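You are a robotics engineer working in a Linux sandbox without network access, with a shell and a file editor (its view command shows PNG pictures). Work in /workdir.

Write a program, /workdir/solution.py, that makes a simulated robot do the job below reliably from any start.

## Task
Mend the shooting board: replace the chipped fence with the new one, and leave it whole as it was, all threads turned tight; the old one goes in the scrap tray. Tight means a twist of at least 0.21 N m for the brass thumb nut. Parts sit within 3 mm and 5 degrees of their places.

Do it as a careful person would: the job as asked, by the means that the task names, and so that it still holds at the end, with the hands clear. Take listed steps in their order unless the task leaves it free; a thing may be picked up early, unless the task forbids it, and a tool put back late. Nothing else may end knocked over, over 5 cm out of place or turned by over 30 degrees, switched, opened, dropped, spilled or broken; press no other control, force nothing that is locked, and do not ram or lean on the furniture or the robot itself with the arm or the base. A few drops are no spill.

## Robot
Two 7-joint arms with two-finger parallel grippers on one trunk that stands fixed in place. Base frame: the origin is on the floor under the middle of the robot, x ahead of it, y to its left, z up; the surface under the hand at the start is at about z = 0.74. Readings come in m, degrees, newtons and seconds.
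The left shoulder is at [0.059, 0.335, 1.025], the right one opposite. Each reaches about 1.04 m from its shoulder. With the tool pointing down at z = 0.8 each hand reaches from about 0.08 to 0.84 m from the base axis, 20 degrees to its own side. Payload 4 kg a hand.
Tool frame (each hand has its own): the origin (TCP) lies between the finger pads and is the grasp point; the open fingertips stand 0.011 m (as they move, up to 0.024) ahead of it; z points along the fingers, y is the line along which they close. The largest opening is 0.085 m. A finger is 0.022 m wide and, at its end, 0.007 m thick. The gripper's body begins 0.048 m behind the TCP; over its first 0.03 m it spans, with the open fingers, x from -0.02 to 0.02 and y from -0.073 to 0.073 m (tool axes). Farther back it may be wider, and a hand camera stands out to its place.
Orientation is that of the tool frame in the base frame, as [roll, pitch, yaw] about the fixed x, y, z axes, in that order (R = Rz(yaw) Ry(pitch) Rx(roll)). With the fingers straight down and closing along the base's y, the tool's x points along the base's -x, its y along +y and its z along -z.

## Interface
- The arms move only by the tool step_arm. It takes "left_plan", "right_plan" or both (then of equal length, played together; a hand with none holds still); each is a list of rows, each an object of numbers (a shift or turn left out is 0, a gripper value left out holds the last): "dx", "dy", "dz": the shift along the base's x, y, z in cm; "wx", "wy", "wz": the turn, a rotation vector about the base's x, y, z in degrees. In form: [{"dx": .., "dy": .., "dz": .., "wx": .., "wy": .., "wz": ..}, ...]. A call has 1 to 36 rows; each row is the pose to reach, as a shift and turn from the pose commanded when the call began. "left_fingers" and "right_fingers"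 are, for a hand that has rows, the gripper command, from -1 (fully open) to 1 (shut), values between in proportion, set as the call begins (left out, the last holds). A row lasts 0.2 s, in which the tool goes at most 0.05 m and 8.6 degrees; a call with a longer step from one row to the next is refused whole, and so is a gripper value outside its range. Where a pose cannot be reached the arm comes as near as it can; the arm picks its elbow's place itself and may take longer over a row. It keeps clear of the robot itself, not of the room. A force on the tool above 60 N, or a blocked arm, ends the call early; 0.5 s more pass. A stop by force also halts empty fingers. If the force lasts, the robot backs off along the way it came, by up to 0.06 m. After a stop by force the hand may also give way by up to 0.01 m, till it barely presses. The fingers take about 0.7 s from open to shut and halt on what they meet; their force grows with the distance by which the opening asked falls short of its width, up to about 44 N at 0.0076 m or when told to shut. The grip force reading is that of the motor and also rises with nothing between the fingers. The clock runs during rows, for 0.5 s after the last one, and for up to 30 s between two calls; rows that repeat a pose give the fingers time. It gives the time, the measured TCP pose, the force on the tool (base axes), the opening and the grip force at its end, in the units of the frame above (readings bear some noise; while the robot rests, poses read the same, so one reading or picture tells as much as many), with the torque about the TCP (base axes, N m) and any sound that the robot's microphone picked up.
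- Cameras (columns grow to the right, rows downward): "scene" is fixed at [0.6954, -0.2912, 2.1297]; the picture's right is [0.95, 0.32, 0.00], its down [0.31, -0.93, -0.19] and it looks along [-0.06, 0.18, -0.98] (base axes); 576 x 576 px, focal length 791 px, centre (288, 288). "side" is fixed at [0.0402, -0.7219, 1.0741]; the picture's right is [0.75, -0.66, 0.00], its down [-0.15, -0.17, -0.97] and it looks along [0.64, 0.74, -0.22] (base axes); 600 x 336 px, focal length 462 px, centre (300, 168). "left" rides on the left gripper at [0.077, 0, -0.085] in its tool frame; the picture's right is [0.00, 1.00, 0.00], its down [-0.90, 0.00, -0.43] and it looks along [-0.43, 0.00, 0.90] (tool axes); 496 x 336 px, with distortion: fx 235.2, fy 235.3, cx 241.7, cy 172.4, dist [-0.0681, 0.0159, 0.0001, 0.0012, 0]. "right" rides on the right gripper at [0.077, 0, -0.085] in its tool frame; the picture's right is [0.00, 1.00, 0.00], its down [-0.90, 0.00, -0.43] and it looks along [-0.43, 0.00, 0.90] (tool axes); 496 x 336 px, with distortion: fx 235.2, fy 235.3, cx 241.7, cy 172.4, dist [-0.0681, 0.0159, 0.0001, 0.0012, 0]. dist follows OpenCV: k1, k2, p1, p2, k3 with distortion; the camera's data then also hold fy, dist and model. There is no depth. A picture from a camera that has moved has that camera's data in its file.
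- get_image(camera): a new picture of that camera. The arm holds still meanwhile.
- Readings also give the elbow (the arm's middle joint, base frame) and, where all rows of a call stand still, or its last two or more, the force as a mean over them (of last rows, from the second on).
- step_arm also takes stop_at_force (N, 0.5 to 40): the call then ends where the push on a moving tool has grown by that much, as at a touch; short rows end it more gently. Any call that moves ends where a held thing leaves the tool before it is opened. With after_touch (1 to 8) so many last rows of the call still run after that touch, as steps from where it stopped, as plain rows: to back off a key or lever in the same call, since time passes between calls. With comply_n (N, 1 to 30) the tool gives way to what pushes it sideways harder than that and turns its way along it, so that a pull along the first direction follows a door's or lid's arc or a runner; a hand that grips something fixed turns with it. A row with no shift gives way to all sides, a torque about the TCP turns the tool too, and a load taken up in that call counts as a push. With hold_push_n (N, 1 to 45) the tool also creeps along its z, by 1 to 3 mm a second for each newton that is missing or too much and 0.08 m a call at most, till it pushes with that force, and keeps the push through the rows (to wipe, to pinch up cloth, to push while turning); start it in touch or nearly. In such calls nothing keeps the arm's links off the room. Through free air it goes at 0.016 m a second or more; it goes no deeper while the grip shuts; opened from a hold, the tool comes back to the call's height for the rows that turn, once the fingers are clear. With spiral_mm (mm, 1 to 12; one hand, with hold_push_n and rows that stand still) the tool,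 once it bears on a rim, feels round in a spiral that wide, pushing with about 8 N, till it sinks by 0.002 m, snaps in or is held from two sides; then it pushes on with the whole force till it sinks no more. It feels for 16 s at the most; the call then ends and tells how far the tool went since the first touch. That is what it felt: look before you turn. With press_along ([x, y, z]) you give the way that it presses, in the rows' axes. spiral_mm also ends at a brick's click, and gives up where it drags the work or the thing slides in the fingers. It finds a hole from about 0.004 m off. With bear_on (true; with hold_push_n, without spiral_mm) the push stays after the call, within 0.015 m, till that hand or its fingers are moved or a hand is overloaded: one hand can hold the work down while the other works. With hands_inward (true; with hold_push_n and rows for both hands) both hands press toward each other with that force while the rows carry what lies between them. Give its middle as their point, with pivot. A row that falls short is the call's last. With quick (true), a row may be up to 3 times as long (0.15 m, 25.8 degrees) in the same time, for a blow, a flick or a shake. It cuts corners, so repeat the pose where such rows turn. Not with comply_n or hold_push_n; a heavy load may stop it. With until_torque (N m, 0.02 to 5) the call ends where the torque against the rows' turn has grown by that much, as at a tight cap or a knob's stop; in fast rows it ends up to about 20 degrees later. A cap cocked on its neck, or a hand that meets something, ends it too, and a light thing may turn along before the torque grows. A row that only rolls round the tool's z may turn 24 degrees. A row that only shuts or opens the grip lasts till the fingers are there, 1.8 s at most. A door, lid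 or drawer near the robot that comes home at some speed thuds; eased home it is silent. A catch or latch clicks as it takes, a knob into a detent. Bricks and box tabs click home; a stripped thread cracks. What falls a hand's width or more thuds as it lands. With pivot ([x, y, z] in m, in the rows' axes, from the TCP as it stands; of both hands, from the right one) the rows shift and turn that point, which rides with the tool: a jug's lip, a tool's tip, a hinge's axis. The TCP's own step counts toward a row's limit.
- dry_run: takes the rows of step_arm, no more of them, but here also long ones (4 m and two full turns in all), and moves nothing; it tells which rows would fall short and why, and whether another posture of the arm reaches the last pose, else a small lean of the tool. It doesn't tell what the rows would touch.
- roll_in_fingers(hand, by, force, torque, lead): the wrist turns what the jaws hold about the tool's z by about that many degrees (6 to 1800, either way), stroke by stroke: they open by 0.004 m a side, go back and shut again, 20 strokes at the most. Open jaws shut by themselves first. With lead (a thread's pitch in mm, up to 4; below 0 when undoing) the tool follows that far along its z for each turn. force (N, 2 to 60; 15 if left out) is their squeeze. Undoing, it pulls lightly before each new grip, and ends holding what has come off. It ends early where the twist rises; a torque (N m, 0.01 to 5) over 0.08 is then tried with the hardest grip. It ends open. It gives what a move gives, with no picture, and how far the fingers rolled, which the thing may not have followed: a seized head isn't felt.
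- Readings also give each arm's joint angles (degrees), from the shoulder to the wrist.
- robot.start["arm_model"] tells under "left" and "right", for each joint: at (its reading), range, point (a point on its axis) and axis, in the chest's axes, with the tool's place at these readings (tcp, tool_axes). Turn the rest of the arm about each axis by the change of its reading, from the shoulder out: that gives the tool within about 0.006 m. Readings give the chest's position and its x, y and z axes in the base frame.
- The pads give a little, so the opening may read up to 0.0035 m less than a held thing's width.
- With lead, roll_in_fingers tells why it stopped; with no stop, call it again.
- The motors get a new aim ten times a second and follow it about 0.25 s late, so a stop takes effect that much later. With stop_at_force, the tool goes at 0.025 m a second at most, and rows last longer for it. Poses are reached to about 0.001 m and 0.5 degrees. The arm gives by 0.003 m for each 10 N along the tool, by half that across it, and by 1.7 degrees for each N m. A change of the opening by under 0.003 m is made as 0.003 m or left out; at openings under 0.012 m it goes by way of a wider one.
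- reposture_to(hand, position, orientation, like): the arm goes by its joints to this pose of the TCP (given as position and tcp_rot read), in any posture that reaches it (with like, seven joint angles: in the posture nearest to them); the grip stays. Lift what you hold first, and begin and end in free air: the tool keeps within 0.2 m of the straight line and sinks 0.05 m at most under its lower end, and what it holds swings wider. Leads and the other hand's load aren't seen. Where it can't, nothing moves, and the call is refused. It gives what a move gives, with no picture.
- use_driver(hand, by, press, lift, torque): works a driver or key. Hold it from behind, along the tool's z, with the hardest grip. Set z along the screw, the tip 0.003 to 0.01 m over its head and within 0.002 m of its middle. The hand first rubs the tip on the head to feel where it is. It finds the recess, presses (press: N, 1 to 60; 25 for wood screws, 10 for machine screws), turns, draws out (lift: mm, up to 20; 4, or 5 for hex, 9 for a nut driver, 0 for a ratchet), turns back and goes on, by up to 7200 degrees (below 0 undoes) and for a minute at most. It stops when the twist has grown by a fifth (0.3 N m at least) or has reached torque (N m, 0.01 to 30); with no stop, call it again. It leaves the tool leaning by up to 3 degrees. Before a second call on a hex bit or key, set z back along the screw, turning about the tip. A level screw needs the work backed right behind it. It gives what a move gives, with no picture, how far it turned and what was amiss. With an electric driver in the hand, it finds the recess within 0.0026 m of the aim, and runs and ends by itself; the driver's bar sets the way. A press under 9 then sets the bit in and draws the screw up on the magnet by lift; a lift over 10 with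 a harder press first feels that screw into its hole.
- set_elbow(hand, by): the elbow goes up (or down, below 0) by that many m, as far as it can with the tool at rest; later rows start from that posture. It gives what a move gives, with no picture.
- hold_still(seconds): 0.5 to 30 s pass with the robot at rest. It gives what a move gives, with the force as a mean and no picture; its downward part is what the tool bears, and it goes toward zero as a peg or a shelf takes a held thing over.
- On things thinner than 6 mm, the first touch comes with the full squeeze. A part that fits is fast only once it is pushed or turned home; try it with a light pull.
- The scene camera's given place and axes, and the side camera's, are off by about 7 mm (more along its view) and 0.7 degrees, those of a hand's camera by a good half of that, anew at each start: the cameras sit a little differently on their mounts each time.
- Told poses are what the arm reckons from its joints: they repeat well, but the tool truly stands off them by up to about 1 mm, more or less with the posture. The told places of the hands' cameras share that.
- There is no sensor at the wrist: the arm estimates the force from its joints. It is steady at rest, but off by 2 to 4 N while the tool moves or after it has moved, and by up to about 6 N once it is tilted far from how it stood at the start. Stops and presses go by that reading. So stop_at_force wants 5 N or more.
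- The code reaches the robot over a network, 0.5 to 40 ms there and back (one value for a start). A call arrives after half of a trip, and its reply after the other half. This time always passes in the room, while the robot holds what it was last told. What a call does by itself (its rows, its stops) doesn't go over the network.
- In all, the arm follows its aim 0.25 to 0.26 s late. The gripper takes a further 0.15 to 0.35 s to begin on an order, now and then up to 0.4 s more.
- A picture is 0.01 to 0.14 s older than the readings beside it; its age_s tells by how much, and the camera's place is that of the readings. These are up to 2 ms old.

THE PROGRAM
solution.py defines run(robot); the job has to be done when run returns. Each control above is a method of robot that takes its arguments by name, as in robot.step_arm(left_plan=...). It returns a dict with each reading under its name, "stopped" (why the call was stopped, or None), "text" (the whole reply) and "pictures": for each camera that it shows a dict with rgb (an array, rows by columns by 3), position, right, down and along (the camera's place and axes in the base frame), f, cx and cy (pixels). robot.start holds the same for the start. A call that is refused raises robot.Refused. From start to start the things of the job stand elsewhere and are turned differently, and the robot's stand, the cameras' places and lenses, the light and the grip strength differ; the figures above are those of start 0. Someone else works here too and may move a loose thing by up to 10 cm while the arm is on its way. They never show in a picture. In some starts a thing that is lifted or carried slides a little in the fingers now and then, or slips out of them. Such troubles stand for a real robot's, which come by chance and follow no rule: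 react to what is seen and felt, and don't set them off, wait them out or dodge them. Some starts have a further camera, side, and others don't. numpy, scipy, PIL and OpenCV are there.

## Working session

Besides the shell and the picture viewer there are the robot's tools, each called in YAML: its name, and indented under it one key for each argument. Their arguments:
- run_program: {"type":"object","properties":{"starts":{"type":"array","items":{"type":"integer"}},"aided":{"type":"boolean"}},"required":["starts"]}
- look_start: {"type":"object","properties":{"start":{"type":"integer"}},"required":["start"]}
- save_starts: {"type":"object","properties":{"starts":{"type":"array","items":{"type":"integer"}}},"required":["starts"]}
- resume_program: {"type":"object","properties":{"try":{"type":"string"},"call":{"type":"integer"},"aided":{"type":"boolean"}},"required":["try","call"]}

Start 0 reads:
time: 0.0
left_position: [0.5085, 0.19, 1.0347]
left_tcp_rot: [180.0, 0.0, 179.8]
left_force: [0.0, 0.0, 0.0]
left_ft_torque: [0.0, 0.0, 0.0]
left_opening: 0.0853
left_gripper_force: 0.0
left_joint angles: [-11.1, 29.9, -47.3, 78.6, 21.8, 80.9, 144.4]
left_elbow: [0.26, 0.3771, 1.392]
right_position: [0.5492, -0.3008, 0.9862]
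right_tcp_rot: [-179.9, -0.1, -179.9]
right_force: [0.0, 0.0, 0.0]
right_ft_torque: [0.0, 0.0, 0.0]
right_opening: 0.0853
right_gripper_force: 0.0
right_joint angles: [-29.0, 40.0, -60.2, 80.3, 34.6, 79.4, 148.6]
right_elbow: [0.2893, -0.4671, 1.3512]
chest position: [-0.0002, -0.0002, 1.0247]
chest axes: [[1.0, 0.0, 0.0], [0.0, 1.0, 0.0], [0.0, 0.0, 1.0]]
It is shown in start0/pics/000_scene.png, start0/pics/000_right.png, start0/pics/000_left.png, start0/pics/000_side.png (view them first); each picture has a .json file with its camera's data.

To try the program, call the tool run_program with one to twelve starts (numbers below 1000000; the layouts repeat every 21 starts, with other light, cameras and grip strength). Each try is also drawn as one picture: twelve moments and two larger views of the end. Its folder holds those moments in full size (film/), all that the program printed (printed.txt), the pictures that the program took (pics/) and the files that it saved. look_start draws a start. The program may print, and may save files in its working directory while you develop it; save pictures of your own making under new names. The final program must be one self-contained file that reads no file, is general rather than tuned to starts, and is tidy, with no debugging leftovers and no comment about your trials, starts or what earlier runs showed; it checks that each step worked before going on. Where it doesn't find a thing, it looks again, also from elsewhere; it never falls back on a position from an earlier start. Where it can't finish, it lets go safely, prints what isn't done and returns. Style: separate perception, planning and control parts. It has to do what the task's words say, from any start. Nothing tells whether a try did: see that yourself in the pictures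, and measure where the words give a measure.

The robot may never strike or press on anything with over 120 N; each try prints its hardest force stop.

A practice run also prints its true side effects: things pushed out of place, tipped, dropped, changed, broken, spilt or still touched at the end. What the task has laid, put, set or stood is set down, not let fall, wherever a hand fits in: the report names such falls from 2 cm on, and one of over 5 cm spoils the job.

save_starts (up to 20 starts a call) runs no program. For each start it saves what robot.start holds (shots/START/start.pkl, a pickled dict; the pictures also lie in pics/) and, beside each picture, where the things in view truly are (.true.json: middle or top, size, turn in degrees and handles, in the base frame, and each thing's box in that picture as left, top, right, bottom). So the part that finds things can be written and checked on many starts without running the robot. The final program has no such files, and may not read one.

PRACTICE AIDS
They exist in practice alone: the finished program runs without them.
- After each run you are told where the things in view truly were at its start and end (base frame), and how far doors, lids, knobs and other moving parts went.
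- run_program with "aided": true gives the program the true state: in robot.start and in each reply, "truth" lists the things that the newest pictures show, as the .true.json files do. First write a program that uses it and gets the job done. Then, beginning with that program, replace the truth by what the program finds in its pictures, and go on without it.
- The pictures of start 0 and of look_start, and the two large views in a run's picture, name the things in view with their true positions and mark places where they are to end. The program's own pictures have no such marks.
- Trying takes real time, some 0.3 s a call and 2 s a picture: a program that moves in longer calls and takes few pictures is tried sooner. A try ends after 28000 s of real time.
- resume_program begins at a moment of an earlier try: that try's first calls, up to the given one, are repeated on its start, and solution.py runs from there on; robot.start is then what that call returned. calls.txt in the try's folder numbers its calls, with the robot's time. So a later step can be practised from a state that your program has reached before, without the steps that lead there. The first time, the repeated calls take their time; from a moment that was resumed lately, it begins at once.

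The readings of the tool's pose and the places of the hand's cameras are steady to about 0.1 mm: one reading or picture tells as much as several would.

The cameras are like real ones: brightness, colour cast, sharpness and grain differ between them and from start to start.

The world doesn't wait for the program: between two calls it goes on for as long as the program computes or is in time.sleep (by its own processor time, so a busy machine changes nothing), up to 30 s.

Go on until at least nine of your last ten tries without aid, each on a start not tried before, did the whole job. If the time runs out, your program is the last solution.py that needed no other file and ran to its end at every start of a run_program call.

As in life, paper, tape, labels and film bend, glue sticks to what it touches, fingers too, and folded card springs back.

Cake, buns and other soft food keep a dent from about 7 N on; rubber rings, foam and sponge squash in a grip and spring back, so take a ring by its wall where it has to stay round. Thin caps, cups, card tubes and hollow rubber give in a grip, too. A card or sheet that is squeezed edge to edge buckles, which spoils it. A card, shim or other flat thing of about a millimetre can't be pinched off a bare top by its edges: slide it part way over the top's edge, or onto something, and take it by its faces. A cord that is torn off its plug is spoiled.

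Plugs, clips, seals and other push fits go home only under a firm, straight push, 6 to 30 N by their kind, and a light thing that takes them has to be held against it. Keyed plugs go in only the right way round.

```bash
cd /workdir; ls -laR . | head -50; for f in start0/pics/*.json; do echo $f; cat $f; echo; done; nproc; python3 -c "import cv2, scipy, numpy; print(cv2.__version__, scipy.__version__, numpy.__version__)"
```

```text
.:
total 16
drwxr-xr-x  4 agent agent 4096 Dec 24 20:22 .
drwxr-xr-x 22 root  root  4096 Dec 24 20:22 ..
drwxr-xr-x  2 agent agent 4096 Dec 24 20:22 pics
drwxr-xr-x  3 agent agent 4096 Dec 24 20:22 start0

./pics:
total 8
drwxr-xr-x 2 agent agent 4096 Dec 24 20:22 .
drwxr-xr-x 4 agent agent 4096 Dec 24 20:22 ..

./start0:
total 12
drwxr-xr-x 3 agent agent 4096 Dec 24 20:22 .
drwxr-xr-x 4 agent agent 4096 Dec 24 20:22 ..
drwxr-xr-x 2 agent agent 4096 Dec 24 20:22 pics

./start0/pics:
total 1240
drwxr-xr-x 2 agent agent   4096 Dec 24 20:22 .
drwxr-xr-x 3 agent agent   4096 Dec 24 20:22 ..
-rw-r--r-- 1 agent agent    273 Jan  1  1970 000_left.json
-rw-r--r-- 1 agent agent 196669 Jan  1  1970 000_left.png
-rw-r--r-- 1 agent agent    273 Jan  1  1970 000_right.json
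-rw-r--r-- 1 agent agent 242303 Jan  1  1970 000_right.png
-rw-r--r-- 1 agent agent    198 Jan  1  1970 000_scene.json
-rw-r--r-- 1 agent agent 518478 Jan  1  1970 000_scene.png
-rw-r--r-- 1 agent agent    198 Jan  1  1970 000_side.json
-rw-r--r-- 1 agent agent 277333 Jan  1  1970 000_side.png
start0/pics/000_left.json
{"position": [0.4308, 0.1903, 1.1189], "right": [0.0021, 1.0, 0.0008], "down": [0.9027, -0.0023, 0.4303], "along": [0.4303, -0.0002, -0.9027], "f": 235.2, "cx": 241.7, "cy": 172.4, "fy": 235.3, "dist": [-0.0681, 0.0159, 0.0001, 0.0012, 0], "model": "radial", "age_s": 0.04}
start0/pics/000_right.json
{"position": [0.473, -0.3016, 1.0704], "right": [-0.0024, 1.0, -0.0017], "down": [0.903, 0.0029, 0.4296], "along": [0.4296, -0.0005, -0.903], "f": 235.2, "cx": 241.7, "cy": 172.4, "fy": 235.3, "dist": [-0.0681, 0.0159, 0.0001, 0.0012, 0], "model": "radial", "age_s": 0.029}
start0/pics/000_scene.json
{"position": [0.6954, -0.2912, 2.1297], "right": [0.9484, 0.3172, 0.0], "down": [0.3115, -0.9314, -0.1881], "along": [-0.0597, 0.1783, -0.9822], "f": 791.3, "cx": 288.0, "cy": 288.0, "age_s": 0.112}
start0/pics/000_side.json
{"position": [0.0402, -0.7219, 1.0741], "right": [0.7545, -0.6563, 0.0], "down": [-0.1463, -0.1683, -0.9748], "along": [0.6397, 0.7355, -0.223], "f": 461.6, "cx": 300.0, "cy": 168.0, "age_s": 0.102}
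2
4.12.0 1.16.1 2.3.5
```

View /workdir/start0/pics/000_scene.png

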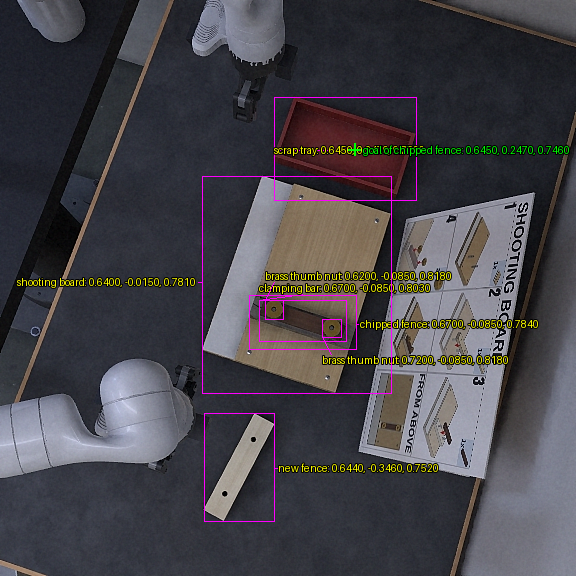

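View /workdir/start0/pics/000_right.png

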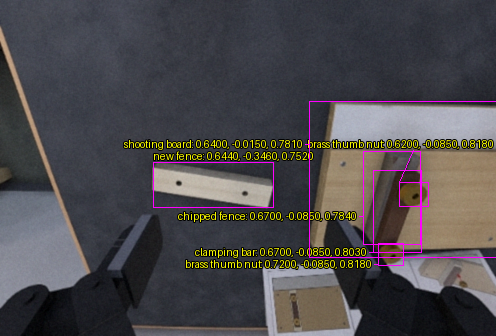

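View /workdir/start0/pics/000_left.png

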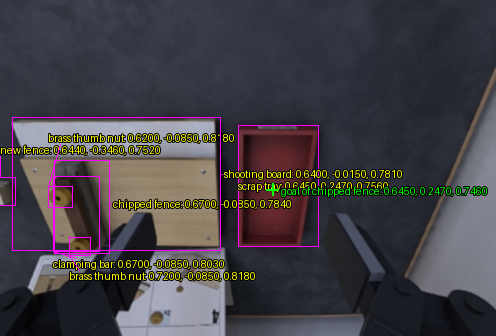

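View /workdir/start0/pics/000_side.png

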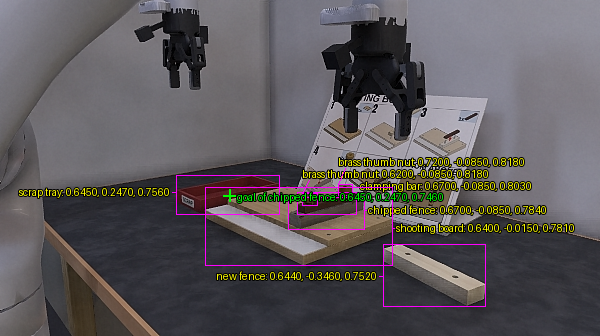

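save_starts:
  starts: [0,1,2,3,4,5,6,7,8,9,10,11,12,13,14,15,16,17,18,19]

```text
shots/0: start.pkl, pics/000_scene.true.json, pics/000_right.true.json, pics/000_left.true.json, pics/000_side.true.json
shots/1: start.pkl, pics/000_scene.true.json, pics/000_right.true.json, pics/000_left.true.json, pics/000_side.true.json
shots/2: start.pkl, pics/000_scene.true.json, pics/000_right.true.json, pics/000_left.true.json, pics/000_side.true.json
shots/3: start.pkl, pics/000_scene.true.json, pics/000_right.true.json, pics/000_left.true.json, pics/000_side.true.json
shots/4: start.pkl, pics/000_scene.true.json, pics/000_right.true.json, pics/000_left.true.json, pics/000_side.true.json
shots/5: start.pkl, pics/000_scene.true.json, pics/000_right.true.json, pics/000_left.true.json, pics/000_side.true.json
shots/6: start.pkl, pics/000_scene.true.json, pics/000_right.true.json, pics/000_left.true.json, pics/000_side.true.json
shots/7: start.pkl, pics/000_scene.true.json, pics/000_right.true.json, pics/000_left.true.json, pics/000_side.true.json
shots/8: start.pkl, pics/000_scene.true.json, pics/000_right.true.json, pics/000_left.true.json, pics/000_side.true.json
shots/9: start.pkl, pics/000_scene.true.json, pics/000_right.true.json, pics/000_left.true.json, pics/000_side.true.json
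shots/10: start.pkl, pics/000_scene.true.json, pics/000_right.true.json, pics/000_left.true.json, pics/000_side.true.json
shots/11: start.pkl, pics/000_scene.true.json, pics/000_right.true.json, pics/000_left.true.json, pics/000_side.true.json
shots/12: start.pkl, pics/000_scene.true.json, pics/000_right.true.json, pics/000_left.true.json, pics/000_side.true.json
shots/13: start.pkl, pics/000_scene.true.json, pics/000_right.true.json, pics/000_left.true.json, pics/000_side.true.json
shots/14: start.pkl, pics/000_scene.true.json, pics/000_right.true.json, pics/000_left.true.json, pics/000_side.true.json
shots/15: start.pkl, pics/000_scene.true.json, pics/000_right.true.json, pics/000_left.true.json, pics/000_side.true.json
shots/16: start.pkl, pics/000_scene.true.json, pics/000_right.true.json, pics/000_left.true.json, pics/000_side.true.json
shots/17: start.pkl, pics/000_scene.true.json, pics/000_right.true.json, pics/000_left.true.json, pics/000_side.true.json
shots/18: start.pkl, pics/000_scene.true.json, pics/000_right.true.json, pics/000_left.true.json, pics/000_side.true.json
shots/19: start.pkl, pics/000_scene.true.json, pics/000_right.true.json, pics/000_left.true.json, pics/000_side.true.json
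```

save_starts:
  starts: [20,21,22,23,24,25,26,27,28,29,30,31,32,33,34,35,36,37,38,39]

```text
shots/20: start.pkl, pics/000_scene.true.json, pics/000_right.true.json, pics/000_left.true.json, pics/000_side.true.json
shots/21: start.pkl, pics/000_scene.true.json, pics/000_right.true.json, pics/000_left.true.json, pics/000_side.true.json
shots/22: start.pkl, pics/000_scene.true.json, pics/000_right.true.json, pics/000_left.true.json, pics/000_side.true.json
shots/23: start.pkl, pics/000_scene.true.json, pics/000_right.true.json, pics/000_left.true.json, pics/000_side.true.json
shots/24: start.pkl, pics/000_scene.true.json, pics/000_right.true.json, pics/000_left.true.json, pics/000_side.true.json
shots/25: start.pkl, pics/000_scene.true.json, pics/000_right.true.json, pics/000_left.true.json, pics/000_side.true.json
shots/26: start.pkl, pics/000_scene.true.json, pics/000_right.true.json, pics/000_left.true.json, pics/000_side.true.json
shots/27: start.pkl, pics/000_scene.true.json, pics/000_right.true.json, pics/000_left.true.json, pics/000_side.true.json
shots/28: start.pkl, pics/000_scene.true.json, pics/000_right.true.json, pics/000_left.true.json, pics/000_side.true.json
shots/29: start.pkl, pics/000_scene.true.json, pics/000_right.true.json, pics/000_left.true.json, pics/000_side.true.json
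shots/30: start.pkl, pics/000_scene.true.json, pics/000_right.true.json, pics/000_left.true.json, pics/000_side.true.json
shots/31: start.pkl, pics/000_scene.true.json, pics/000_right.true.json, pics/000_left.true.json, pics/000_side.true.json
shots/32: start.pkl, pics/000_scene.true.json, pics/000_right.true.json, pics/000_left.true.json, pics/000_side.true.json
shots/33: start.pkl, pics/000_scene.true.json, pics/000_right.true.json, pics/000_left.true.json, pics/000_side.true.json
shots/34: start.pkl, pics/000_scene.true.json, pics/000_right.true.json, pics/000_left.true.json, pics/000_side.true.json
shots/35: start.pkl, pics/000_scene.true.json, pics/000_right.true.json, pics/000_left.true.json, pics/000_side.true.json
shots/36: start.pkl, pics/000_scene.true.json, pics/000_right.true.json, pics/000_left.true.json, pics/000_side.true.json
shots/37: start.pkl, pics/000_scene.true.json, pics/000_right.true.json, pics/000_left.true.json, pics/000_side.true.json
shots/38: start.pkl, pics/000_scene.true.json, pics/000_right.true.json, pics/000_left.true.json, pics/000_side.true.json
shots/39: start.pkl, pics/000_scene.true.json, pics/000_right.true.json, pics/000_left.true.json, pics/000_side.true.json
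```

```bash
cd /workdir; ls -R shots/0; cat shots/0/pics/000_scene.true.json; echo; python3 -c "
import pickle
d=pickle.load(open('shots/0/start.pkl','rb'))
for k,v in d.items():
    if k=='pictures':
        for c,p in v.items(): print(c,{a:(b.shape if a=='rgb' else b) for a,b in p.items()})
    else: print(k,v)
"
```

```text
shots/0:
pics
start.pkl

shots/0/pics:
000_left.json
000_left.png
000_left.true.json
000_right.json
000_right.png
000_right.true.json
000_scene.json
000_scene.png
000_scene.true.json
000_side.json
000_side.png
000_side.true.json
{"time_s": 0.0, "things": [{"name": "new fence", "centre": [0.644, -0.346, 0.752], "size": [0.038, 0.178, 0.024], "yaw": -10.0, "tilt": 0, "foot_top_z": [0.74, 0.764], "box": [204, 413, 274, 521]}, {"name": "clamping bar", "centre": [0.67, -0.085, 0.803], "size": [0.026, 0.144, 0.014], "yaw": -90.0, "tilt": 0, "foot_top_z": [0.796, 0.81], "box": [259, 300, 346, 341]}, {"name": "brass thumb nut", "centre": [0.62, -0.085, 0.818], "size": [0.03, 0.03, 0.017], "yaw": -90.0, "tilt": 0, "foot_top_z": [0.81, 0.827], "box": [265, 300, 283, 319]}, {"name": "brass thumb nut", "centre": [0.72, -0.085, 0.818], "size": [0.03, 0.03, 0.017], "yaw": -90.0, "tilt": 0, "foot_top_z": [0.81, 0.827], "box": [322, 319, 341, 337]}, {"name": "chipped fence", "centre": [0.67, -0.085, 0.784], "size": [0.038, 0.178, 0.024], "yaw": -90.0, "tilt": 0, "foot_top_z": [0.772, 0.796], "box": [249, 295, 356, 349]}, {"name": "scrap tray", "top": [0.645, 0.247, 0.746], "size": [0.106, 0.216], "yaw": -90.0}, {"name": "scrap tray", "centre": [0.645, 0.247, 0.756], "size": [0.12, 0.23, 0.032], "yaw": -90.0, "tilt": 0, "foot_top_z": [0.74, 0.772], "box": [274, 97, 416, 200]}, {"name": "shooting board", "centre": [0.64, -0.015, 0.781], "size": [0.33, 0.24, 0.082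], "yaw": -90.0, "tilt": 0, "foot_top_z": [0.74, 0.822], "box": [202, 176, 391, 393]}]}
stopped None
text time: 0.0
left_position: [0.5085, 0.19, 1.0347]
left_tcp_rot: [180.0, 0.0, 179.8]
left_force: [0.0, 0.0, 0.0]
left_ft_torque: [0.0, 0.0, 0.0]
left_opening: 0.0853
left_gripper_force: 0.0
left_joint angles: [-11.1, 29.9, -47.3, 78.6, 21.8, 80.9, 144.4]
left_elbow: [0.26, 0.3771, 1.392]
right_position: [0.5492, -0.3008, 0.9862]
right_tcp_rot: [-179.9, -0.1, -179.9]
right_force: [0.0, 0.0, 0.0]
right_ft_torque: [0.0, 0.0, 0.0]
right_opening: 0.0853
right_gripper_force: 0.0
right_joint angles: [-29.0, 40.0, -60.2, 80.3, 34.6, 79.4, 148.6]
right_elbow: [0.2893, -0.4671, 1.3512]
chest position: [-0.0002, -0.0002, 1.0247]
chest axes: [[1.0, 0.0, 0.0], [0.0, 1.0, 0.0], [0.0, 0.0, 1.0]]
time 0.0
left_position [0.5085, 0.19, 1.0347]
left_tcp_rot [180.0, 0.0, 179.8]
left_force [0.0, 0.0, 0.0]
left_ft_torque [0.0, 0.0, 0.0]
left_opening 0.0853
left_gripper_force 0.0
left_joint angles [-11.1, 29.9, -47.3, 78.6, 21.8, 80.9, 144.4]
left_elbow [0.26, 0.3771, 1.392]
right_position [0.5492, -0.3008, 0.9862]
right_tcp_rot [-179.9, -0.1, -179.9]
right_force [0.0, 0.0, 0.0]
right_ft_torque [0.0, 0.0, 0.0]
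right_opening 0.0853
right_gripper_force 0.0
right_joint angles [-29.0, 40.0, -60.2, 80.3, 34.6, 79.4, 148.6]
right_elbow [0.2893, -0.4671, 1.3512]
chest position [-0.0002, -0.0002, 1.0247]
chest axes [[1.0, 0.0, 0.0], [0.0, 1.0, 0.0], [0.0, 0.0, 1.0]]
scene {'position': array([ 0.6954, -0.2912,  2.1297]), 'right': array([0.9484, 0.3172, 0.    ]), 'down': array([ 0.3115, -0.9314, -0.1881]), 'along': array([-0.0597,  0.1783, -0.9822]), 'f': 791.3, 'cx': 288.0, 'cy': 288.0, 'age_s': 0.112, 'rgb': (576, 576, 3)}
right {'position': array([ 0.473 , -0.3016,  1.0704]), 'right': array([-0.0024,  1.    , -0.0017]), 'down': array([0.903 , 0.0029, 0.4296]), 'along': array([ 4.296e-01, -5.000e-04, -9.030e-01]), 'f': 235.2, 'cx': 241.7, 'cy': 172.4, 'fy': 235.3, 'dist': array([-0.0681,  0.0159,  0.0001,  0.0012,  0.    ]), 'model': 'radial', 'age_s': 0.029, 'rgb': (336, 496, 3)}
left {'position': array([0.4308, 0.1903, 1.1189]), 'right': array([2.1e-03, 1.0e+00, 8.0e-04]), 'down': array([ 0.9027, -0.0023,  0.4303]), 'along': array([ 4.303e-01, -2.000e-04, -9.027e-01]), 'f': 235.2, 'cx': 241.7, 'cy': 172.4, 'fy': 235.3, 'dist': array([-0.0681,  0.0159,  0.0001,  0.0012,  0.    ]), 'model': 'radial', 'age_s': 0.04, 'rgb': (336, 496, 3)}
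side {'position': array([ 0.0402, -0.7219,  1.0741]), 'right': array([ 0.7545, -0.6563,  0.    ]), 'down': array([-0.1463, -0.1683, -0.9748]), 'along': array([ 0.6397,  0.7355, -0.223 ]), 'f': 461.6, 'cx': 300.0, 'cy': 168.0, 'age_s': 0.102, 'rgb': (336, 600, 3)}
arm_model {'left': {'at': [-11.09, 29.87, -47.33, 78.6, 21.78, 80.87, 144.35], 'range': [[-175.0, 175.0], [-126.0, 126.0], [-175.0, 175.0], [2.0, 145.0], [-175.0, 175.0], [-117.0, 117.0], [-175.0, 175.0]], 'point': [[0.06, 0.33, -0.1284], [0.059, 0.3353, 0.0], [0.1606, 0.3617, 0.1824], [0.2602, 0.3768, 0.3672], [0.4239, 0.2514, 0.3363], [0.5086, 0.1901, 0.3194], [0.5084, 0.19, 0.1519]], 'axis': [[0.0, 0.0, -1.0], [-0.1923, 0.9813, 0.0], [0.4887, 0.0958, 0.8672], [0.4954, 0.7877, -0.3662], [0.8006, -0.5776, -0.1595], [0.5851, 0.811, 0.0001], [-0.0006, 0.0005, -1.0]], 'slides': [False, False, False, False, False, False, False], 'tcp': [0.5084, 0.1901, 0.0099], 'tool_axes': [[-1.0, 0.0028, 0.0006], [0.0028, 1.0, 0.0005], [-0.0006, 0.0005, -1.0]]}, 'right': {'at': [-28.99, 40.01, -60.15, 80.27, 34.64, 79.4, 148.61], 'range': [[-175.0, 175.0], [-126.0, 126.0], [-175.0, 175.0], [2.0, 145.0], [-175.0, 175.0], [-117.0, 117.0], [-175.0, 175.0]], 'point': [[0.06, -0.33, -0.1284], [0.0574, -0.3347, 0.0], [0.1726, -0.4058, 0.1611], [0.2888, -0.4666, 0.3258], [0.4613, -0.3548, 0.2906], [0.55, -0.3003, 0.2709], [0.5496, -0.3005, 0.1034]], 'axis': [[0.0, 0.0, 1.0], [0.4847, 0.8747, 0.0], [-0.5624, 0.3116, -0.7659], [-0.3398, 0.7573, 0.5577], [-0.838, -0.513, 0.186], [-0.5223, 0.8528, -0.0009], [0.0014, 0.0019, 1.0]], 'slides': [False, False, False, False, False, False, False], 'tcp': [0.5494, -0.3008, -0.0386], 'tool_axes': [[-1.0, -0.0016, 0.0014], [-0.0016, 1.0, -0.0019], [-0.0014, -0.0019, -1.0]]}}
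```

```bash
cd /workdir; mkdir -p dev out; cat > dev/summ.py <<'E'
import json,pickle,glob
for s in range(40):
    T={}
    for c in ['scene','left','right','side']:
        try: t=json.load(open(f'shots/{s}/pics/000_{c}.true.json'))
        except: continue
        for th in t['things']:
            if 'centre' in th: T[(th['name'],tuple(th['centre']))]=th
    d=pickle.load(open(f'shots/{s}/start.pkl','rb'))
    print('==',s, list(d['pictures']), d['left_position'],d['right_position'], d['chest position'], {c:(p['rgb'].shape,p['f']) for c,p in d['pictures'].items()})
    if s<22:
      for k in sorted(T): print('   ',k[0],k[1],T[k]['size'],T[k]['yaw'])
E
python3 dev/summ.py
```

```text
== 0 ['scene', 'right', 'left', 'side'] [0.5085, 0.19, 1.0347] [0.5492, -0.3008, 0.9862] [-0.0002, -0.0002, 1.0247] {'scene': ((576, 576, 3), 791.3), 'right': ((336, 496, 3), 235.2), 'left': ((336, 496, 3), 235.2), 'side': ((336, 600, 3), 461.6)}
    brass thumb nut (0.62, -0.085, 0.818) [0.03, 0.03, 0.017] -90.0
    brass thumb nut (0.72, -0.085, 0.818) [0.03, 0.03, 0.017] -90.0
    chipped fence (0.67, -0.085, 0.784) [0.038, 0.178, 0.024] -90.0
    clamping bar (0.67, -0.085, 0.803) [0.026, 0.144, 0.014] -90.0
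    new fence (0.644, -0.346, 0.752) [0.038, 0.178, 0.024] -10.0
    scrap tray (0.645, 0.247, 0.756) [0.12, 0.23, 0.032] -90.0
    shooting board (0.64, -0.015, 0.781) [0.33, 0.24, 0.082] -90.0
== 1 ['scene', 'right', 'left', 'side'] [0.5274, 0.1309, 1.0136] [0.4725, -0.268, 1.0544] [0.0, 0.0, 1.0249] {'scene': ((576, 576, 3), 791.3), 'right': ((336, 496, 3), 235.2), 'left': ((336, 496, 3), 235.2), 'side': ((336, 600, 3), 447.8)}
    brass thumb nut (0.62, -0.135, 0.818) [0.03, 0.03, 0.017] -90.0
    brass thumb nut (0.72, -0.135, 0.818) [0.03, 0.03, 0.017] -90.0
    chipped fence (0.67, -0.135, 0.784) [0.038, 0.178, 0.024] -90.0
    clamping bar (0.67, -0.135, 0.803) [0.026, 0.144, 0.014] -90.0
    new fence (0.751, -0.366, 0.752) [0.038, 0.178, 0.024] -26.0
    scrap tray (0.645, 0.197, 0.756) [0.12, 0.23, 0.032] -90.0
    shooting board (0.64, -0.065, 0.781) [0.33, 0.24, 0.082] -90.0
    shooting board leaflet (0.901, -0.038, 0.873) [0.42, 0.193, 0.265] -86.0
== 2 ['scene', 'right', 'left', 'side'] [0.4501, 0.0936, 1.0784] [0.5162, -0.3553, 1.0024] [0.0001, -0.0001, 1.0248] {'scene': ((576, 576, 3), 791.3), 'right': ((336, 496, 3), 235.2), 'left': ((336, 496, 3), 235.2), 'side': ((336, 600, 3), 437.1)}
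    brass thumb nut (0.57, -0.135, 0.818) [0.03, 0.03, 0.017] -90.0
    brass thumb nut (0.67, -0.135, 0.818) [0.03, 0.03, 0.017] -90.0
    chipped fence (0.62, -0.135, 0.784) [0.038, 0.178, 0.024] -90.0
    clamping bar (0.62, -0.135, 0.803) [0.026, 0.144, 0.014] -90.0
    new fence (0.532, -0.393, 0.752) [0.038, 0.178, 0.024] -137.0
    scrap tray (0.595, 0.197, 0.756) [0.12, 0.23, 0.032] -90.0
    shooting board (0.59, -0.065, 0.781) [0.33, 0.24, 0.082] -90.0
    shooting board leaflet (0.825, -0.089, 0.873) [0.42, 0.193, 0.265] -90.0
== 3 ['scene', 'right', 'left', 'side'] [0.4469, 0.1065, 1.0742] [0.4655, -0.2807, 1.0772] [-0.0001, 0.0, 1.0249] {'scene': ((576, 576, 3), 534.1), 'right': ((336, 496, 3), 235.2), 'left': ((336, 496, 3), 235.2), 'side': ((336, 600, 3), 461.6)}
    brass thumb nut (0.67, -0.085, 0.818) [0.03, 0.03, 0.017] -90.0
    brass thumb nut (0.77, -0.085, 0.818) [0.03, 0.03, 0.017] -90.0
    chipped fence (0.72, -0.085, 0.784) [0.038, 0.178, 0.024] -90.0
    clamping bar (0.72, -0.085, 0.803) [0.026, 0.144, 0.014] -90.0
    new fence (0.747, -0.285, 0.752) [0.038, 0.178, 0.024] -112.0
    scrap tray (0.695, 0.247, 0.756) [0.12, 0.23, 0.032] -90.0
    shooting board (0.69, -0.015, 0.781) [0.33, 0.24, 0.082] -90.0
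== 4 ['scene', 'right', 'left', 'side'] [0.439, 0.1368, 1.0561] [0.5084, -0.1928, 1.0281] [-0.0, 0.0001, 1.0248] {'scene': ((576, 576, 3), 573.5), 'right': ((336, 496, 3), 235.2), 'left': ((336, 496, 3), 235.2), 'side': ((336, 600, 3), 404.4)}
    brass thumb nut (0.57, -0.035, 0.818) [0.03, 0.03, 0.017] -90.0
    brass thumb nut (0.67, -0.035, 0.818) [0.03, 0.03, 0.017] -90.0
    chipped fence (0.62, -0.035, 0.784) [0.038, 0.178, 0.024] -90.0
    clamping bar (0.62, -0.035, 0.803) [0.026, 0.144, 0.014] -90.0
    new fence (0.457, -0.234, 0.752) [0.038, 0.178, 0.024] -60.0
    scrap tray (0.595, 0.297, 0.756) [0.12, 0.23, 0.032] -90.0
    shooting board (0.59, 0.035, 0.781) [0.33, 0.24, 0.082] -90.0
== 5 ['scene', 'right', 'left', 'side'] [0.4922, 0.2304, 1.0294] [0.4264, -0.1708, 1.0646] [0.0001, -0.0, 1.0248] {'scene': ((576, 576, 3), 551.8), 'right': ((336, 496, 3), 235.2), 'left': ((336, 496, 3), 235.2), 'side': ((336, 600, 3), 406.5)}
    brass thumb nut (0.57, -0.035, 0.818) [0.03, 0.03, 0.017] -90.0
    brass thumb nut (0.67, -0.035, 0.818) [0.03, 0.03, 0.017] -90.0
    chipped fence (0.62, -0.035, 0.784) [0.038, 0.178, 0.024] -90.0
    clamping bar (0.62, -0.035, 0.803) [0.026, 0.144, 0.014] -90.0
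    new fence (0.557, -0.276, 0.752) [0.038, 0.178, 0.024] 65.0
    scrap tray (0.595, 0.297, 0.756) [0.12, 0.23, 0.032] -90.0
    shooting board (0.59, 0.035, 0.781) [0.33, 0.24, 0.082] -90.0
== 6 ['scene', 'right', 'left', 'side'] [0.4439, 0.1199, 1.0929] [0.4603, -0.2893, 1.0292] [0.0, 0.0001, 1.025] {'scene': ((576, 576, 3), 581.2), 'right': ((336, 496, 3), 235.2), 'left': ((336, 496, 3), 235.2), 'side': ((336, 600, 3), 438.3)}
    brass thumb nut (0.67, -0.135, 0.818) [0.03, 0.03, 0.017] -90.0
    brass thumb nut (0.77, -0.135, 0.818) [0.03, 0.03, 0.017] -90.0
    chipped fence (0.72, -0.135, 0.784) [0.038, 0.178, 0.024] -90.0
    clamping bar (0.72, -0.135, 0.803) [0.026, 0.144, 0.014] -90.0
    new fence (0.617, -0.373, 0.752) [0.038, 0.178, 0.024] 32.0
    scrap tray (0.695, 0.197, 0.756) [0.12, 0.23, 0.032] -90.0
    shooting board (0.69, -0.065, 0.781) [0.33, 0.24, 0.082] -90.0
== 7 ['scene', 'right', 'left', 'side'] [0.4379, 0.1411, 1.059] [0.4903, -0.2338, 0.9884] [0.0002, -0.0, 1.0248] {'scene': ((576, 576, 3), 524.1), 'right': ((336, 496, 3), 235.2), 'left': ((336, 496, 3), 235.2), 'side': ((336, 600, 3), 422.4)}
    brass thumb nut (0.57, -0.035, 0.818) [0.03, 0.03, 0.017] -90.0
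    brass thumb nut (0.67, -0.035, 0.818) [0.03, 0.03, 0.017] -90.0
    chipped fence (0.62, -0.035, 0.784) [0.038, 0.178, 0.024] -90.0
    clamping bar (0.62, -0.035, 0.803) [0.026, 0.144, 0.014] -90.0
    new fence (0.742, -0.245, 0.752) [0.038, 0.178, 0.024] -82.0
    scrap tray (0.595, 0.297, 0.756) [0.12, 0.23, 0.032] -90.0
    shooting board (0.59, 0.035, 0.781) [0.33, 0.24, 0.082] -90.0
    shooting board leaflet (0.827, 0.149, 0.873) [0.42, 0.193, 0.265] -89.0
== 8 ['scene', 'right', 'left', 'side'] [0.4548, 0.0695, 1.0389] [0.5353, -0.3254, 0.9993] [0.0, 0.0, 1.0247] {'scene': ((576, 576, 3), 583.9), 'right': ((336, 496, 3), 235.2), 'left': ((336, 496, 3), 235.2), 'side': ((336, 600, 3), 461.6)}
    brass thumb nut (0.62, -0.135, 0.818) [0.03, 0.03, 0.017] -90.0
    brass thumb nut (0.72, -0.135, 0.818) [0.03, 0.03, 0.017] -90.0
    chipped fence (0.67, -0.135, 0.784) [0.038, 0.178, 0.024] -90.0
    clamping bar (0.67, -0.135, 0.803) [0.026, 0.144, 0.014] -90.0
    new fence (0.578, -0.348, 0.752) [0.038, 0.178, 0.024] 25.0
    scrap tray (0.645, 0.197, 0.756) [0.12, 0.23, 0.032] -90.0
    shooting board (0.64, -0.065, 0.781) [0.33, 0.24, 0.082] -90.0
    shooting board leaflet (0.907, -0.151, 0.873) [0.42, 0.193, 0.265] -91.0
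== 9 ['scene', 'right', 'left', 'side'] [0.5341, 0.1025, 1.0224] [0.4586, -0.2913, 1.0854] [0.0, 0.0001, 1.0247] {'scene': ((576, 576, 3), 610.1), 'right': ((336, 496, 3), 235.2), 'left': ((336, 496, 3), 235.2), 'side': ((336, 600, 3), 444.7)}
    brass thumb nut (0.67, -0.135, 0.818) [0.03, 0.03, 0.017] -90.0
    brass thumb nut (0.77, -0.135, 0.818) [0.03, 0.03, 0.017] -90.0
    chipped fence (0.72, -0.135, 0.784) [0.038, 0.178, 0.024] -90.0
    clamping bar (0.72, -0.135, 0.803) [0.026, 0.144, 0.014] -90.0
    new fence (0.553, -0.356, 0.752) [0.038, 0.178, 0.024] 20.0
    scrap tray (0.695, 0.197, 0.756) [0.12, 0.23, 0.032] -90.0
    shooting board (0.69, -0.065, 0.781) [0.33, 0.24, 0.082] -90.0
== 10 ['scene', 'right', 'left', 'side'] [0.4074, 0.2135, 1.087] [0.5152, -0.173, 1.003] [0.0001, -0.0, 1.0246] {'scene': ((576, 576, 3), 551.2), 'right': ((336, 496, 3), 235.2), 'left': ((336, 496, 3), 235.2), 'side': ((336, 600, 3), 440.3)}
    brass thumb nut (0.62, 0.015, 0.818) [0.03, 0.03, 0.017] -90.0
    brass thumb nut (0.72, 0.015, 0.818) [0.03, 0.03, 0.017] -90.0
    chipped fence (0.67, 0.015, 0.784) [0.038, 0.178, 0.024] -90.0
    clamping bar (0.67, 0.015, 0.803) [0.026, 0.144, 0.014] -90.0
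    new fence (0.568, -0.2, 0.752) [0.038, 0.178, 0.024] 71.0
    scrap tray (0.645, 0.347, 0.756) [0.12, 0.23, 0.032] -90.0
    shooting board (0.64, 0.085, 0.781) [0.33, 0.24, 0.082] -90.0
    shooting board leaflet (0.875, 0.034, 0.873) [0.42, 0.193, 0.265] -90.0
== 11 ['scene', 'right', 'left', 'side'] [0.4506, 0.0893, 1.0711] [0.4582, -0.3851, 1.0253] [-0.0001, -0.0001, 1.0248] {'scene': ((576, 576, 3), 597.2), 'right': ((336, 496, 3), 235.2), 'left': ((336, 496, 3), 235.2), 'side': ((336, 600, 3), 461.6)}
    brass thumb nut (0.62, -0.185, 0.818) [0.03, 0.03, 0.017] -90.0
    brass thumb nut (0.72, -0.185, 0.818) [0.03, 0.03, 0.017] -90.0
    chipped fence (0.67, -0.185, 0.784) [0.038, 0.178, 0.024] -90.0
    clamping bar (0.67, -0.185, 0.803) [0.026, 0.144, 0.014] -90.0
    new fence (0.727, -0.436, 0.752) [0.038, 0.178, 0.024] -170.0
    scrap tray (0.645, 0.147, 0.756) [0.12, 0.23, 0.032] -90.0
    shooting board (0.64, -0.115, 0.781) [0.33, 0.24, 0.082] -90.0
== 12 ['scene', 'right', 'left', 'side'] [0.4462, 0.1113, 1.0454] [0.464, -0.2833, 1.0938] [0.0, 0.0001, 1.0248] {'scene': ((576, 576, 3), 621.4), 'right': ((336, 496, 3), 235.2), 'left': ((336, 496, 3), 235.2), 'side': ((336, 600, 3), 461.6)}
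    brass thumb nut (0.67, -0.185, 0.818) [0.03, 0.03, 0.017] -90.0
    brass thumb nut (0.77, -0.185, 0.818) [0.03, 0.03, 0.017] -90.0
    chipped fence (0.72, -0.185, 0.784) [0.038, 0.178, 0.024] -90.0
    clamping bar (0.72, -0.185, 0.803) [0.026, 0.144, 0.014] -90.0
    new fence (0.781, -0.425, 0.752) [0.038, 0.178, 0.024] -158.0
    scrap tray (0.695, 0.147, 0.756) [0.12, 0.23, 0.032] -90.0
    shooting board (0.69, -0.115, 0.781) [0.33, 0.24, 0.082] -90.0
== 13 ['scene', 'right', 'left', 'side'] [0.4931, 0.2284, 1.0377] [0.4111, -0.2055, 1.0777] [-0.0001, 0.0, 1.0247] {'scene': ((576, 576, 3), 604.3), 'right': ((336, 496, 3), 235.2), 'left': ((336, 496, 3), 235.2), 'side': ((336, 600, 3), 461.6)}
    brass thumb nut (0.62, -0.035, 0.818) [0.03, 0.03, 0.017] -90.0
    brass thumb nut (0.72, -0.035, 0.818) [0.03, 0.03, 0.017] -90.0
    chipped fence (0.67, -0.035, 0.784) [0.038, 0.178, 0.024] -90.0
    clamping bar (0.67, -0.035, 0.803) [0.026, 0.144, 0.014] -90.0
    new fence (0.597, -0.207, 0.752) [0.038, 0.178, 0.024] 91.0
    scrap tray (0.645, 0.297, 0.756) [0.12, 0.23, 0.032] -90.0
    shooting board (0.64, 0.035, 0.781) [0.33, 0.24, 0.082] -90.0
== 14 ['scene', 'right', 'left', 'side'] [0.451, 0.0904, 1.0612] [0.5154, -0.262, 1.0315] [0.0, 0.0, 1.0248] {'scene': ((576, 576, 3), 549.5), 'right': ((336, 496, 3), 235.2), 'left': ((336, 496, 3), 235.2), 'side': ((336, 600, 3), 407.7)}
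    brass thumb nut (0.67, -0.135, 0.818) [0.03, 0.03, 0.017] -90.0
    brass thumb nut (0.77, -0.135, 0.818) [0.03, 0.03, 0.017] -90.0
    chipped fence (0.72, -0.135, 0.784) [0.038, 0.178, 0.024] -90.0
    clamping bar (0.72, -0.135, 0.803) [0.026, 0.144, 0.014] -90.0
    new fence (0.567, -0.385, 0.752) [0.038, 0.178, 0.024] -170.0
    scrap tray (0.695, 0.197, 0.756) [0.12, 0.23, 0.032] -90.0
    shooting board (0.69, -0.065, 0.781) [0.33, 0.24, 0.082] -90.0
== 15 ['scene', 'right', 'left', 'side'] [0.4961, 0.222, 1.0408] [0.4799, -0.2549, 1.0782] [0.0001, -0.0, 1.0247] {'scene': ((576, 576, 3), 601.1), 'right': ((336, 496, 3), 235.2), 'left': ((336, 496, 3), 235.2), 'side': ((336, 600, 3), 461.6)}
    brass thumb nut (0.57, -0.035, 0.818) [0.03, 0.03, 0.017] -90.0
    brass thumb nut (0.67, -0.035, 0.818) [0.03, 0.03, 0.017] -90.0
    chipped fence (0.62, -0.035, 0.784) [0.038, 0.178, 0.024] -90.0
    clamping bar (0.62, -0.035, 0.803) [0.026, 0.144, 0.014] -90.0
    new fence (0.575, -0.281, 0.752) [0.038, 0.178, 0.024] -33.0
    scrap tray (0.595, 0.297, 0.756) [0.12, 0.23, 0.032] -90.0
    shooting board (0.59, 0.035, 0.781) [0.33, 0.24, 0.082] -90.0
== 16 ['scene', 'right', 'left', 'side'] [0.5296, 0.1218, 1.002] [0.4999, -0.4152, 1.057] [0.0, 0.0001, 1.0248] {'scene': ((576, 576, 3), 791.3), 'right': ((336, 496, 3), 235.2), 'left': ((336, 496, 3), 235.2), 'side': ((336, 600, 3), 461.6)}
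    brass thumb nut (0.67, -0.185, 0.818) [0.03, 0.03, 0.017] -90.0
    brass thumb nut (0.77, -0.185, 0.818) [0.03, 0.03, 0.017] -90.0
    chipped fence (0.72, -0.185, 0.784) [0.038, 0.178, 0.024] -90.0
    clamping bar (0.72, -0.185, 0.803) [0.026, 0.144, 0.014] -90.0
    new fence (0.723, -0.474, 0.752) [0.038, 0.178, 0.024] 140.0
    scrap tray (0.695, 0.147, 0.756) [0.12, 0.23, 0.032] -90.0
    shooting board (0.69, -0.115, 0.781) [0.33, 0.24, 0.082] -90.0
== 17 ['scene', 'right', 'left', 'side'] [0.4538, 0.0746, 1.0317] [0.4809, -0.2533, 1.0584] [-0.0002, -0.0001, 1.0247] {'scene': ((576, 576, 3), 791.3), 'right': ((336, 496, 3), 235.2), 'left': ((336, 496, 3), 235.2), 'side': ((336, 600, 3), 461.6)}
    brass thumb nut (0.62, -0.135, 0.818) [0.03, 0.03, 0.017] -90.0
    brass thumb nut (0.72, -0.135, 0.818) [0.03, 0.03, 0.017] -90.0
    chipped fence (0.67, -0.135, 0.784) [0.038, 0.178, 0.024] -90.0
    clamping bar (0.67, -0.135, 0.803) [0.026, 0.144, 0.014] -90.0
    new fence (0.671, -0.325, 0.752) [0.038, 0.178, 0.024] 111.0
    scrap tray (0.645, 0.197, 0.756) [0.12, 0.23, 0.032] -90.0
    shooting board (0.64, -0.065, 0.781) [0.33, 0.24, 0.082] -90.0
== 18 ['scene', 'right', 'left', 'side'] [0.4502, 0.0945, 1.0429] [0.4997, -0.2147, 1.0564] [0.0001, 0.0003, 1.0247] {'scene': ((576, 576, 3), 554.2), 'right': ((336, 496, 3), 235.2), 'left': ((336, 496, 3), 235.2), 'side': ((336, 600, 3), 461.6)}
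    brass thumb nut (0.57, -0.085, 0.818) [0.03, 0.03, 0.017] -90.0
    brass thumb nut (0.67, -0.085, 0.818) [0.03, 0.03, 0.017] -90.0
    chipped fence (0.62, -0.085, 0.784) [0.038, 0.178, 0.024] -90.0
    clamping bar (0.62, -0.085, 0.803) [0.026, 0.144, 0.014] -90.0
    new fence (0.575, -0.316, 0.752) [0.038, 0.178, 0.024] 35.0
    scrap tray (0.595, 0.247, 0.756) [0.12, 0.23, 0.032] -90.0
    shooting board (0.59, -0.015, 0.781) [0.33, 0.24, 0.082] -90.0
== 19 ['scene', 'right', 'left', 'side'] [0.4808, 0.2536, 1.0242] [0.4941, -0.2264, 1.0469] [-0.0, 0.0001, 1.0248] {'scene': ((576, 576, 3), 542.1), 'right': ((336, 496, 3), 235.2), 'left': ((336, 496, 3), 235.2), 'side': ((336, 600, 3), 461.6)}
    brass thumb nut (0.57, -0.035, 0.818) [0.03, 0.03, 0.017] -90.0
    brass thumb nut (0.67, -0.035, 0.818) [0.03, 0.03, 0.017] -90.0
    chipped fence (0.62, -0.035, 0.784) [0.038, 0.178, 0.024] -90.0
    clamping bar (0.62, -0.035, 0.803) [0.026, 0.144, 0.014] -90.0
    new fence (0.469, -0.213, 0.752) [0.038, 0.178, 0.024] 76.0
    scrap tray (0.595, 0.297, 0.756) [0.12, 0.23, 0.032] -90.0
    shooting board (0.59, 0.035, 0.781) [0.33, 0.24, 0.082] -90.0
    shooting board leaflet (0.857, 0.105, 0.873) [0.42, 0.193, 0.265] -90.0
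== 20 ['scene', 'right', 'left', 'side'] [0.4522, 0.0838, 1.0804] [0.5188, -0.3526, 0.9972] [-0.0001, 0.0, 1.0249] {'scene': ((576, 576, 3), 582.3), 'right': ((336, 496, 3), 235.2), 'left': ((336, 496, 3), 235.2), 'side': ((336, 600, 3), 435.3)}
    brass thumb nut (0.67, -0.135, 0.818) [0.03, 0.03, 0.017] -90.0
    brass thumb nut (0.77, -0.135, 0.818) [0.03, 0.03, 0.017] -90.0
    chipped fence (0.72, -0.135, 0.784) [0.038, 0.178, 0.024] -90.0
    clamping bar (0.72, -0.135, 0.803) [0.026, 0.144, 0.014] -90.0
    new fence (0.748, -0.388, 0.752) [0.038, 0.178, 0.024] -145.0
    scrap tray (0.695, 0.197, 0.756) [0.12, 0.23, 0.032] -90.0
    shooting board (0.69, -0.065, 0.781) [0.33, 0.24, 0.082] -90.0
== 21 ['scene', 'right', 'left', 'side'] [0.5049, 0.2017, 0.9937] [0.5273, -0.3392, 1.006] [0.0, 0.0001, 1.0249] {'scene': ((576, 576, 3), 791.3), 'right': ((336, 496, 3), 235.2), 'left': ((336, 496, 3), 235.2), 'side': ((336, 600, 3), 461.6)}
    brass thumb nut (0.62, -0.085, 0.818) [0.03, 0.03, 0.017] -90.0
    brass thumb nut (0.72, -0.085, 0.818) [0.03, 0.03, 0.017] -90.0
    chipped fence (0.67, -0.085, 0.784) [0.038, 0.178, 0.024] -90.0
    clamping bar (0.67, -0.085, 0.803) [0.026, 0.144, 0.014] -90.0
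    new fence (0.644, -0.346, 0.752) [0.038, 0.178, 0.024] -10.0
    scrap tray (0.645, 0.247, 0.756) [0.12, 0.23, 0.032] -90.0
    shooting board (0.64, -0.015, 0.781) [0.33, 0.24, 0.082] -90.0
== 22 ['scene', 'right', 'left', 'side'] [0.4357, 0.147, 1.0648] [0.4655, -0.2802, 1.0845] [-0.0, -0.0001, 1.0249] {'scene': ((576, 576, 3), 640.5), 'right': ((336, 496, 3), 235.2), 'left': ((336, 496, 3), 235.2), 'side': ((336, 600, 3), 461.6)}
== 23 ['scene', 'right', 'left', 'side'] [0.4547, 0.0703, 1.0684] [0.446, -0.3096, 1.0481] [0.0001, -0.0001, 1.0248] {'scene': ((576, 576, 3), 566.2), 'right': ((336, 496, 3), 235.2), 'left': ((336, 496, 3), 235.2), 'side': ((336, 600, 3), 434.5)}
== 24 ['scene', 'right', 'left', 'side'] [0.5171, 0.1672, 1.0086] [0.4821, -0.2514, 1.0673] [0.0001, -0.0003, 1.0248] {'scene': ((576, 576, 3), 567.7), 'right': ((336, 496, 3), 235.2), 'left': ((336, 496, 3), 235.2), 'side': ((336, 600, 3), 428.7)}
== 25 ['scene', 'right', 'left', 'side'] [0.4898, 0.2354, 1.0369] [0.5148, -0.175, 1.0431] [-0.0001, -0.0, 1.0248] {'scene': ((576, 576, 3), 759.4), 'right': ((336, 496, 3), 235.2), 'left': ((336, 496, 3), 235.2), 'side': ((336, 600, 3), 454.3)}
== 26 ['scene', 'right', 'left', 'side'] [0.4399, 0.1325, 1.0799] [0.4174, -0.1924, 1.071] [0.0002, 0.0001, 1.0247] {'scene': ((576, 576, 3), 653.3), 'right': ((336, 496, 3), 235.2), 'left': ((336, 496, 3), 235.2), 'side': ((336, 600, 3), 431.1)}
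== 27 ['scene', 'right', 'left', 'side'] [0.4533, 0.0755, 1.0431] [0.4432, -0.3149, 1.0695] [-0.0001, -0.0001, 1.0248] {'scene': ((576, 576, 3), 556.8), 'right': ((336, 496, 3), 235.2), 'left': ((336, 496, 3), 235.2), 'side': ((336, 600, 3), 461.6)}
== 28 ['scene', 'right', 'left', 'side'] [0.4984, 0.2155, 0.9967] [0.5019, -0.2102, 0.9942] [-0.0001, 0.0001, 1.0247] {'scene': ((576, 576, 3), 520.8), 'right': ((336, 496, 3), 235.2), 'left': ((336, 496, 3), 235.2), 'side': ((336, 600, 3), 461.6)}
== 29 ['scene', 'right', 'left', 'side'] [0.5378, 0.0794, 1.0339] [0.4816, -0.3501, 1.0123] [-0.0001, -0.0, 1.0248] {'scene': ((576, 576, 3), 572.1), 'right': ((336, 496, 3), 235.2), 'left': ((336, 496, 3), 235.2), 'side': ((336, 600, 3), 461.6)}
== 30 ['scene', 'right', 'left', 'side'] [0.5244, 0.1404, 0.9885] [0.4681, -0.2762, 1.0317] [-0.0, -0.0001, 1.0248] {'scene': ((576, 576, 3), 552.2), 'right': ((336, 496, 3), 235.2), 'left': ((336, 496, 3), 235.2), 'side': ((336, 600, 3), 461.6)}
== 31 ['scene', 'right', 'left', 'side'] [0.4764, 0.2623, 1.073] [0.5082, -0.1935, 0.9888] [0.0001, -0.0, 1.0249] {'scene': ((576, 576, 3), 581.7), 'right': ((336, 496, 3), 235.2), 'left': ((336, 496, 3), 235.2), 'side': ((336, 600, 3), 461.6)}
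== 32 ['scene', 'right', 'left', 'side'] [0.4519, 0.0831, 1.0629] [0.5468, -0.4482, 1.0172] [-0.0001, -0.0001, 1.025] {'scene': ((576, 576, 3), 601.8), 'right': ((336, 496, 3), 235.2), 'left': ((336, 496, 3), 235.2), 'side': ((336, 600, 3), 461.6)}
== 33 ['scene', 'right', 'left', 'side'] [0.3737, 0.0394, 1.0402] [0.488, -0.394, 0.9973] [-0.0, 0.0001, 1.0248] {'scene': ((576, 576, 3), 615.7), 'right': ((336, 496, 3), 235.2), 'left': ((336, 496, 3), 235.2), 'side': ((336, 600, 3), 459.7)}
== 34 ['scene', 'right', 'left', 'side'] [0.4212, 0.1835, 1.0799] [0.5069, -0.1951, 1.0215] [0.0001, 0.0001, 1.0248] {'scene': ((576, 576, 3), 582.8), 'right': ((336, 496, 3), 235.2), 'left': ((336, 496, 3), 235.2), 'side': ((336, 600, 3), 448.3)}
== 35 ['scene', 'right', 'left', 'side'] [0.529, 0.1247, 1.0154] [0.4682, -0.2759, 1.0336] [0.0001, -0.0001, 1.0248] {'scene': ((576, 576, 3), 710.1), 'right': ((336, 496, 3), 235.2), 'left': ((336, 496, 3), 235.2), 'side': ((336, 600, 3), 461.6)}
== 36 ['scene', 'right', 'left', 'side'] [0.4328, 0.1548, 1.0691] [0.488, -0.2392, 1.0243] [0.0, -0.0, 1.0248] {'scene': ((576, 576, 3), 789.8), 'right': ((336, 496, 3), 235.2), 'left': ((336, 496, 3), 235.2), 'side': ((336, 600, 3), 461.6)}
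== 37 ['scene', 'right', 'left', 'side'] [0.4551, 0.0674, 1.0774] [0.4615, -0.2875, 1.0511] [-0.0001, 0.0001, 1.0249] {'scene': ((576, 576, 3), 606.4), 'right': ((336, 496, 3), 235.2), 'left': ((336, 496, 3), 235.2), 'side': ((336, 600, 3), 461.6)}
== 38 ['scene', 'right', 'left', 'side'] [0.437, 0.1437, 1.0802] [0.4316, -0.3301, 1.0736] [0.0, 0.0, 1.0247] {'scene': ((576, 576, 3), 602.6), 'right': ((336, 496, 3), 235.2), 'left': ((336, 496, 3), 235.2), 'side': ((336, 600, 3), 461.6)}
== 39 ['scene', 'right', 'left', 'side'] [0.45, 0.0936, 1.0846] [0.4846, -0.2458, 1.0601] [0.0001, -0.0, 1.0249] {'scene': ((576, 576, 3), 619.0), 'right': ((336, 496, 3), 235.2), 'left': ((336, 496, 3), 235.2), 'side': ((336, 600, 3), 461.6)}
```

```bash
cd /workdir; cat > dev/mont.py <<'E'
import pickle,numpy as np,cv2,sys
def mont(starts,cam,cols,name,scale=1):
    ims=[]
    for s in starts:
        d=pickle.load(open(f'shots/{s}/start.pkl','rb'))
        im=d['pictures'][cam]['rgb'][:,:,::-1].copy()
        im=cv2.resize(im,None,fx=scale,fy=scale)
        cv2.putText(im,str(s),(5,20),0,0.7,(0,255,0),2); ims.append(im)
    H=max(i.shape[0] for i in ims);W=max(i.shape[1] for i in ims)
    rows=(len(ims)+cols-1)//cols
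    M=np.zeros((rows*H,cols*W,3),np.uint8)
    for k,i in enumerate(ims): M[k//cols*H:k//cols*H+i.shape[0],k%cols*W:k%cols*W+i.shape[1]]=i
    cv2.imwrite(name,M)
mont(range(0,12),'scene',4,'out/m0.png',0.85)
mont(range(12,24),'scene',4,'out/m1.png',0.85)
E
python3 dev/mont.py
```

```text
(no output)
```

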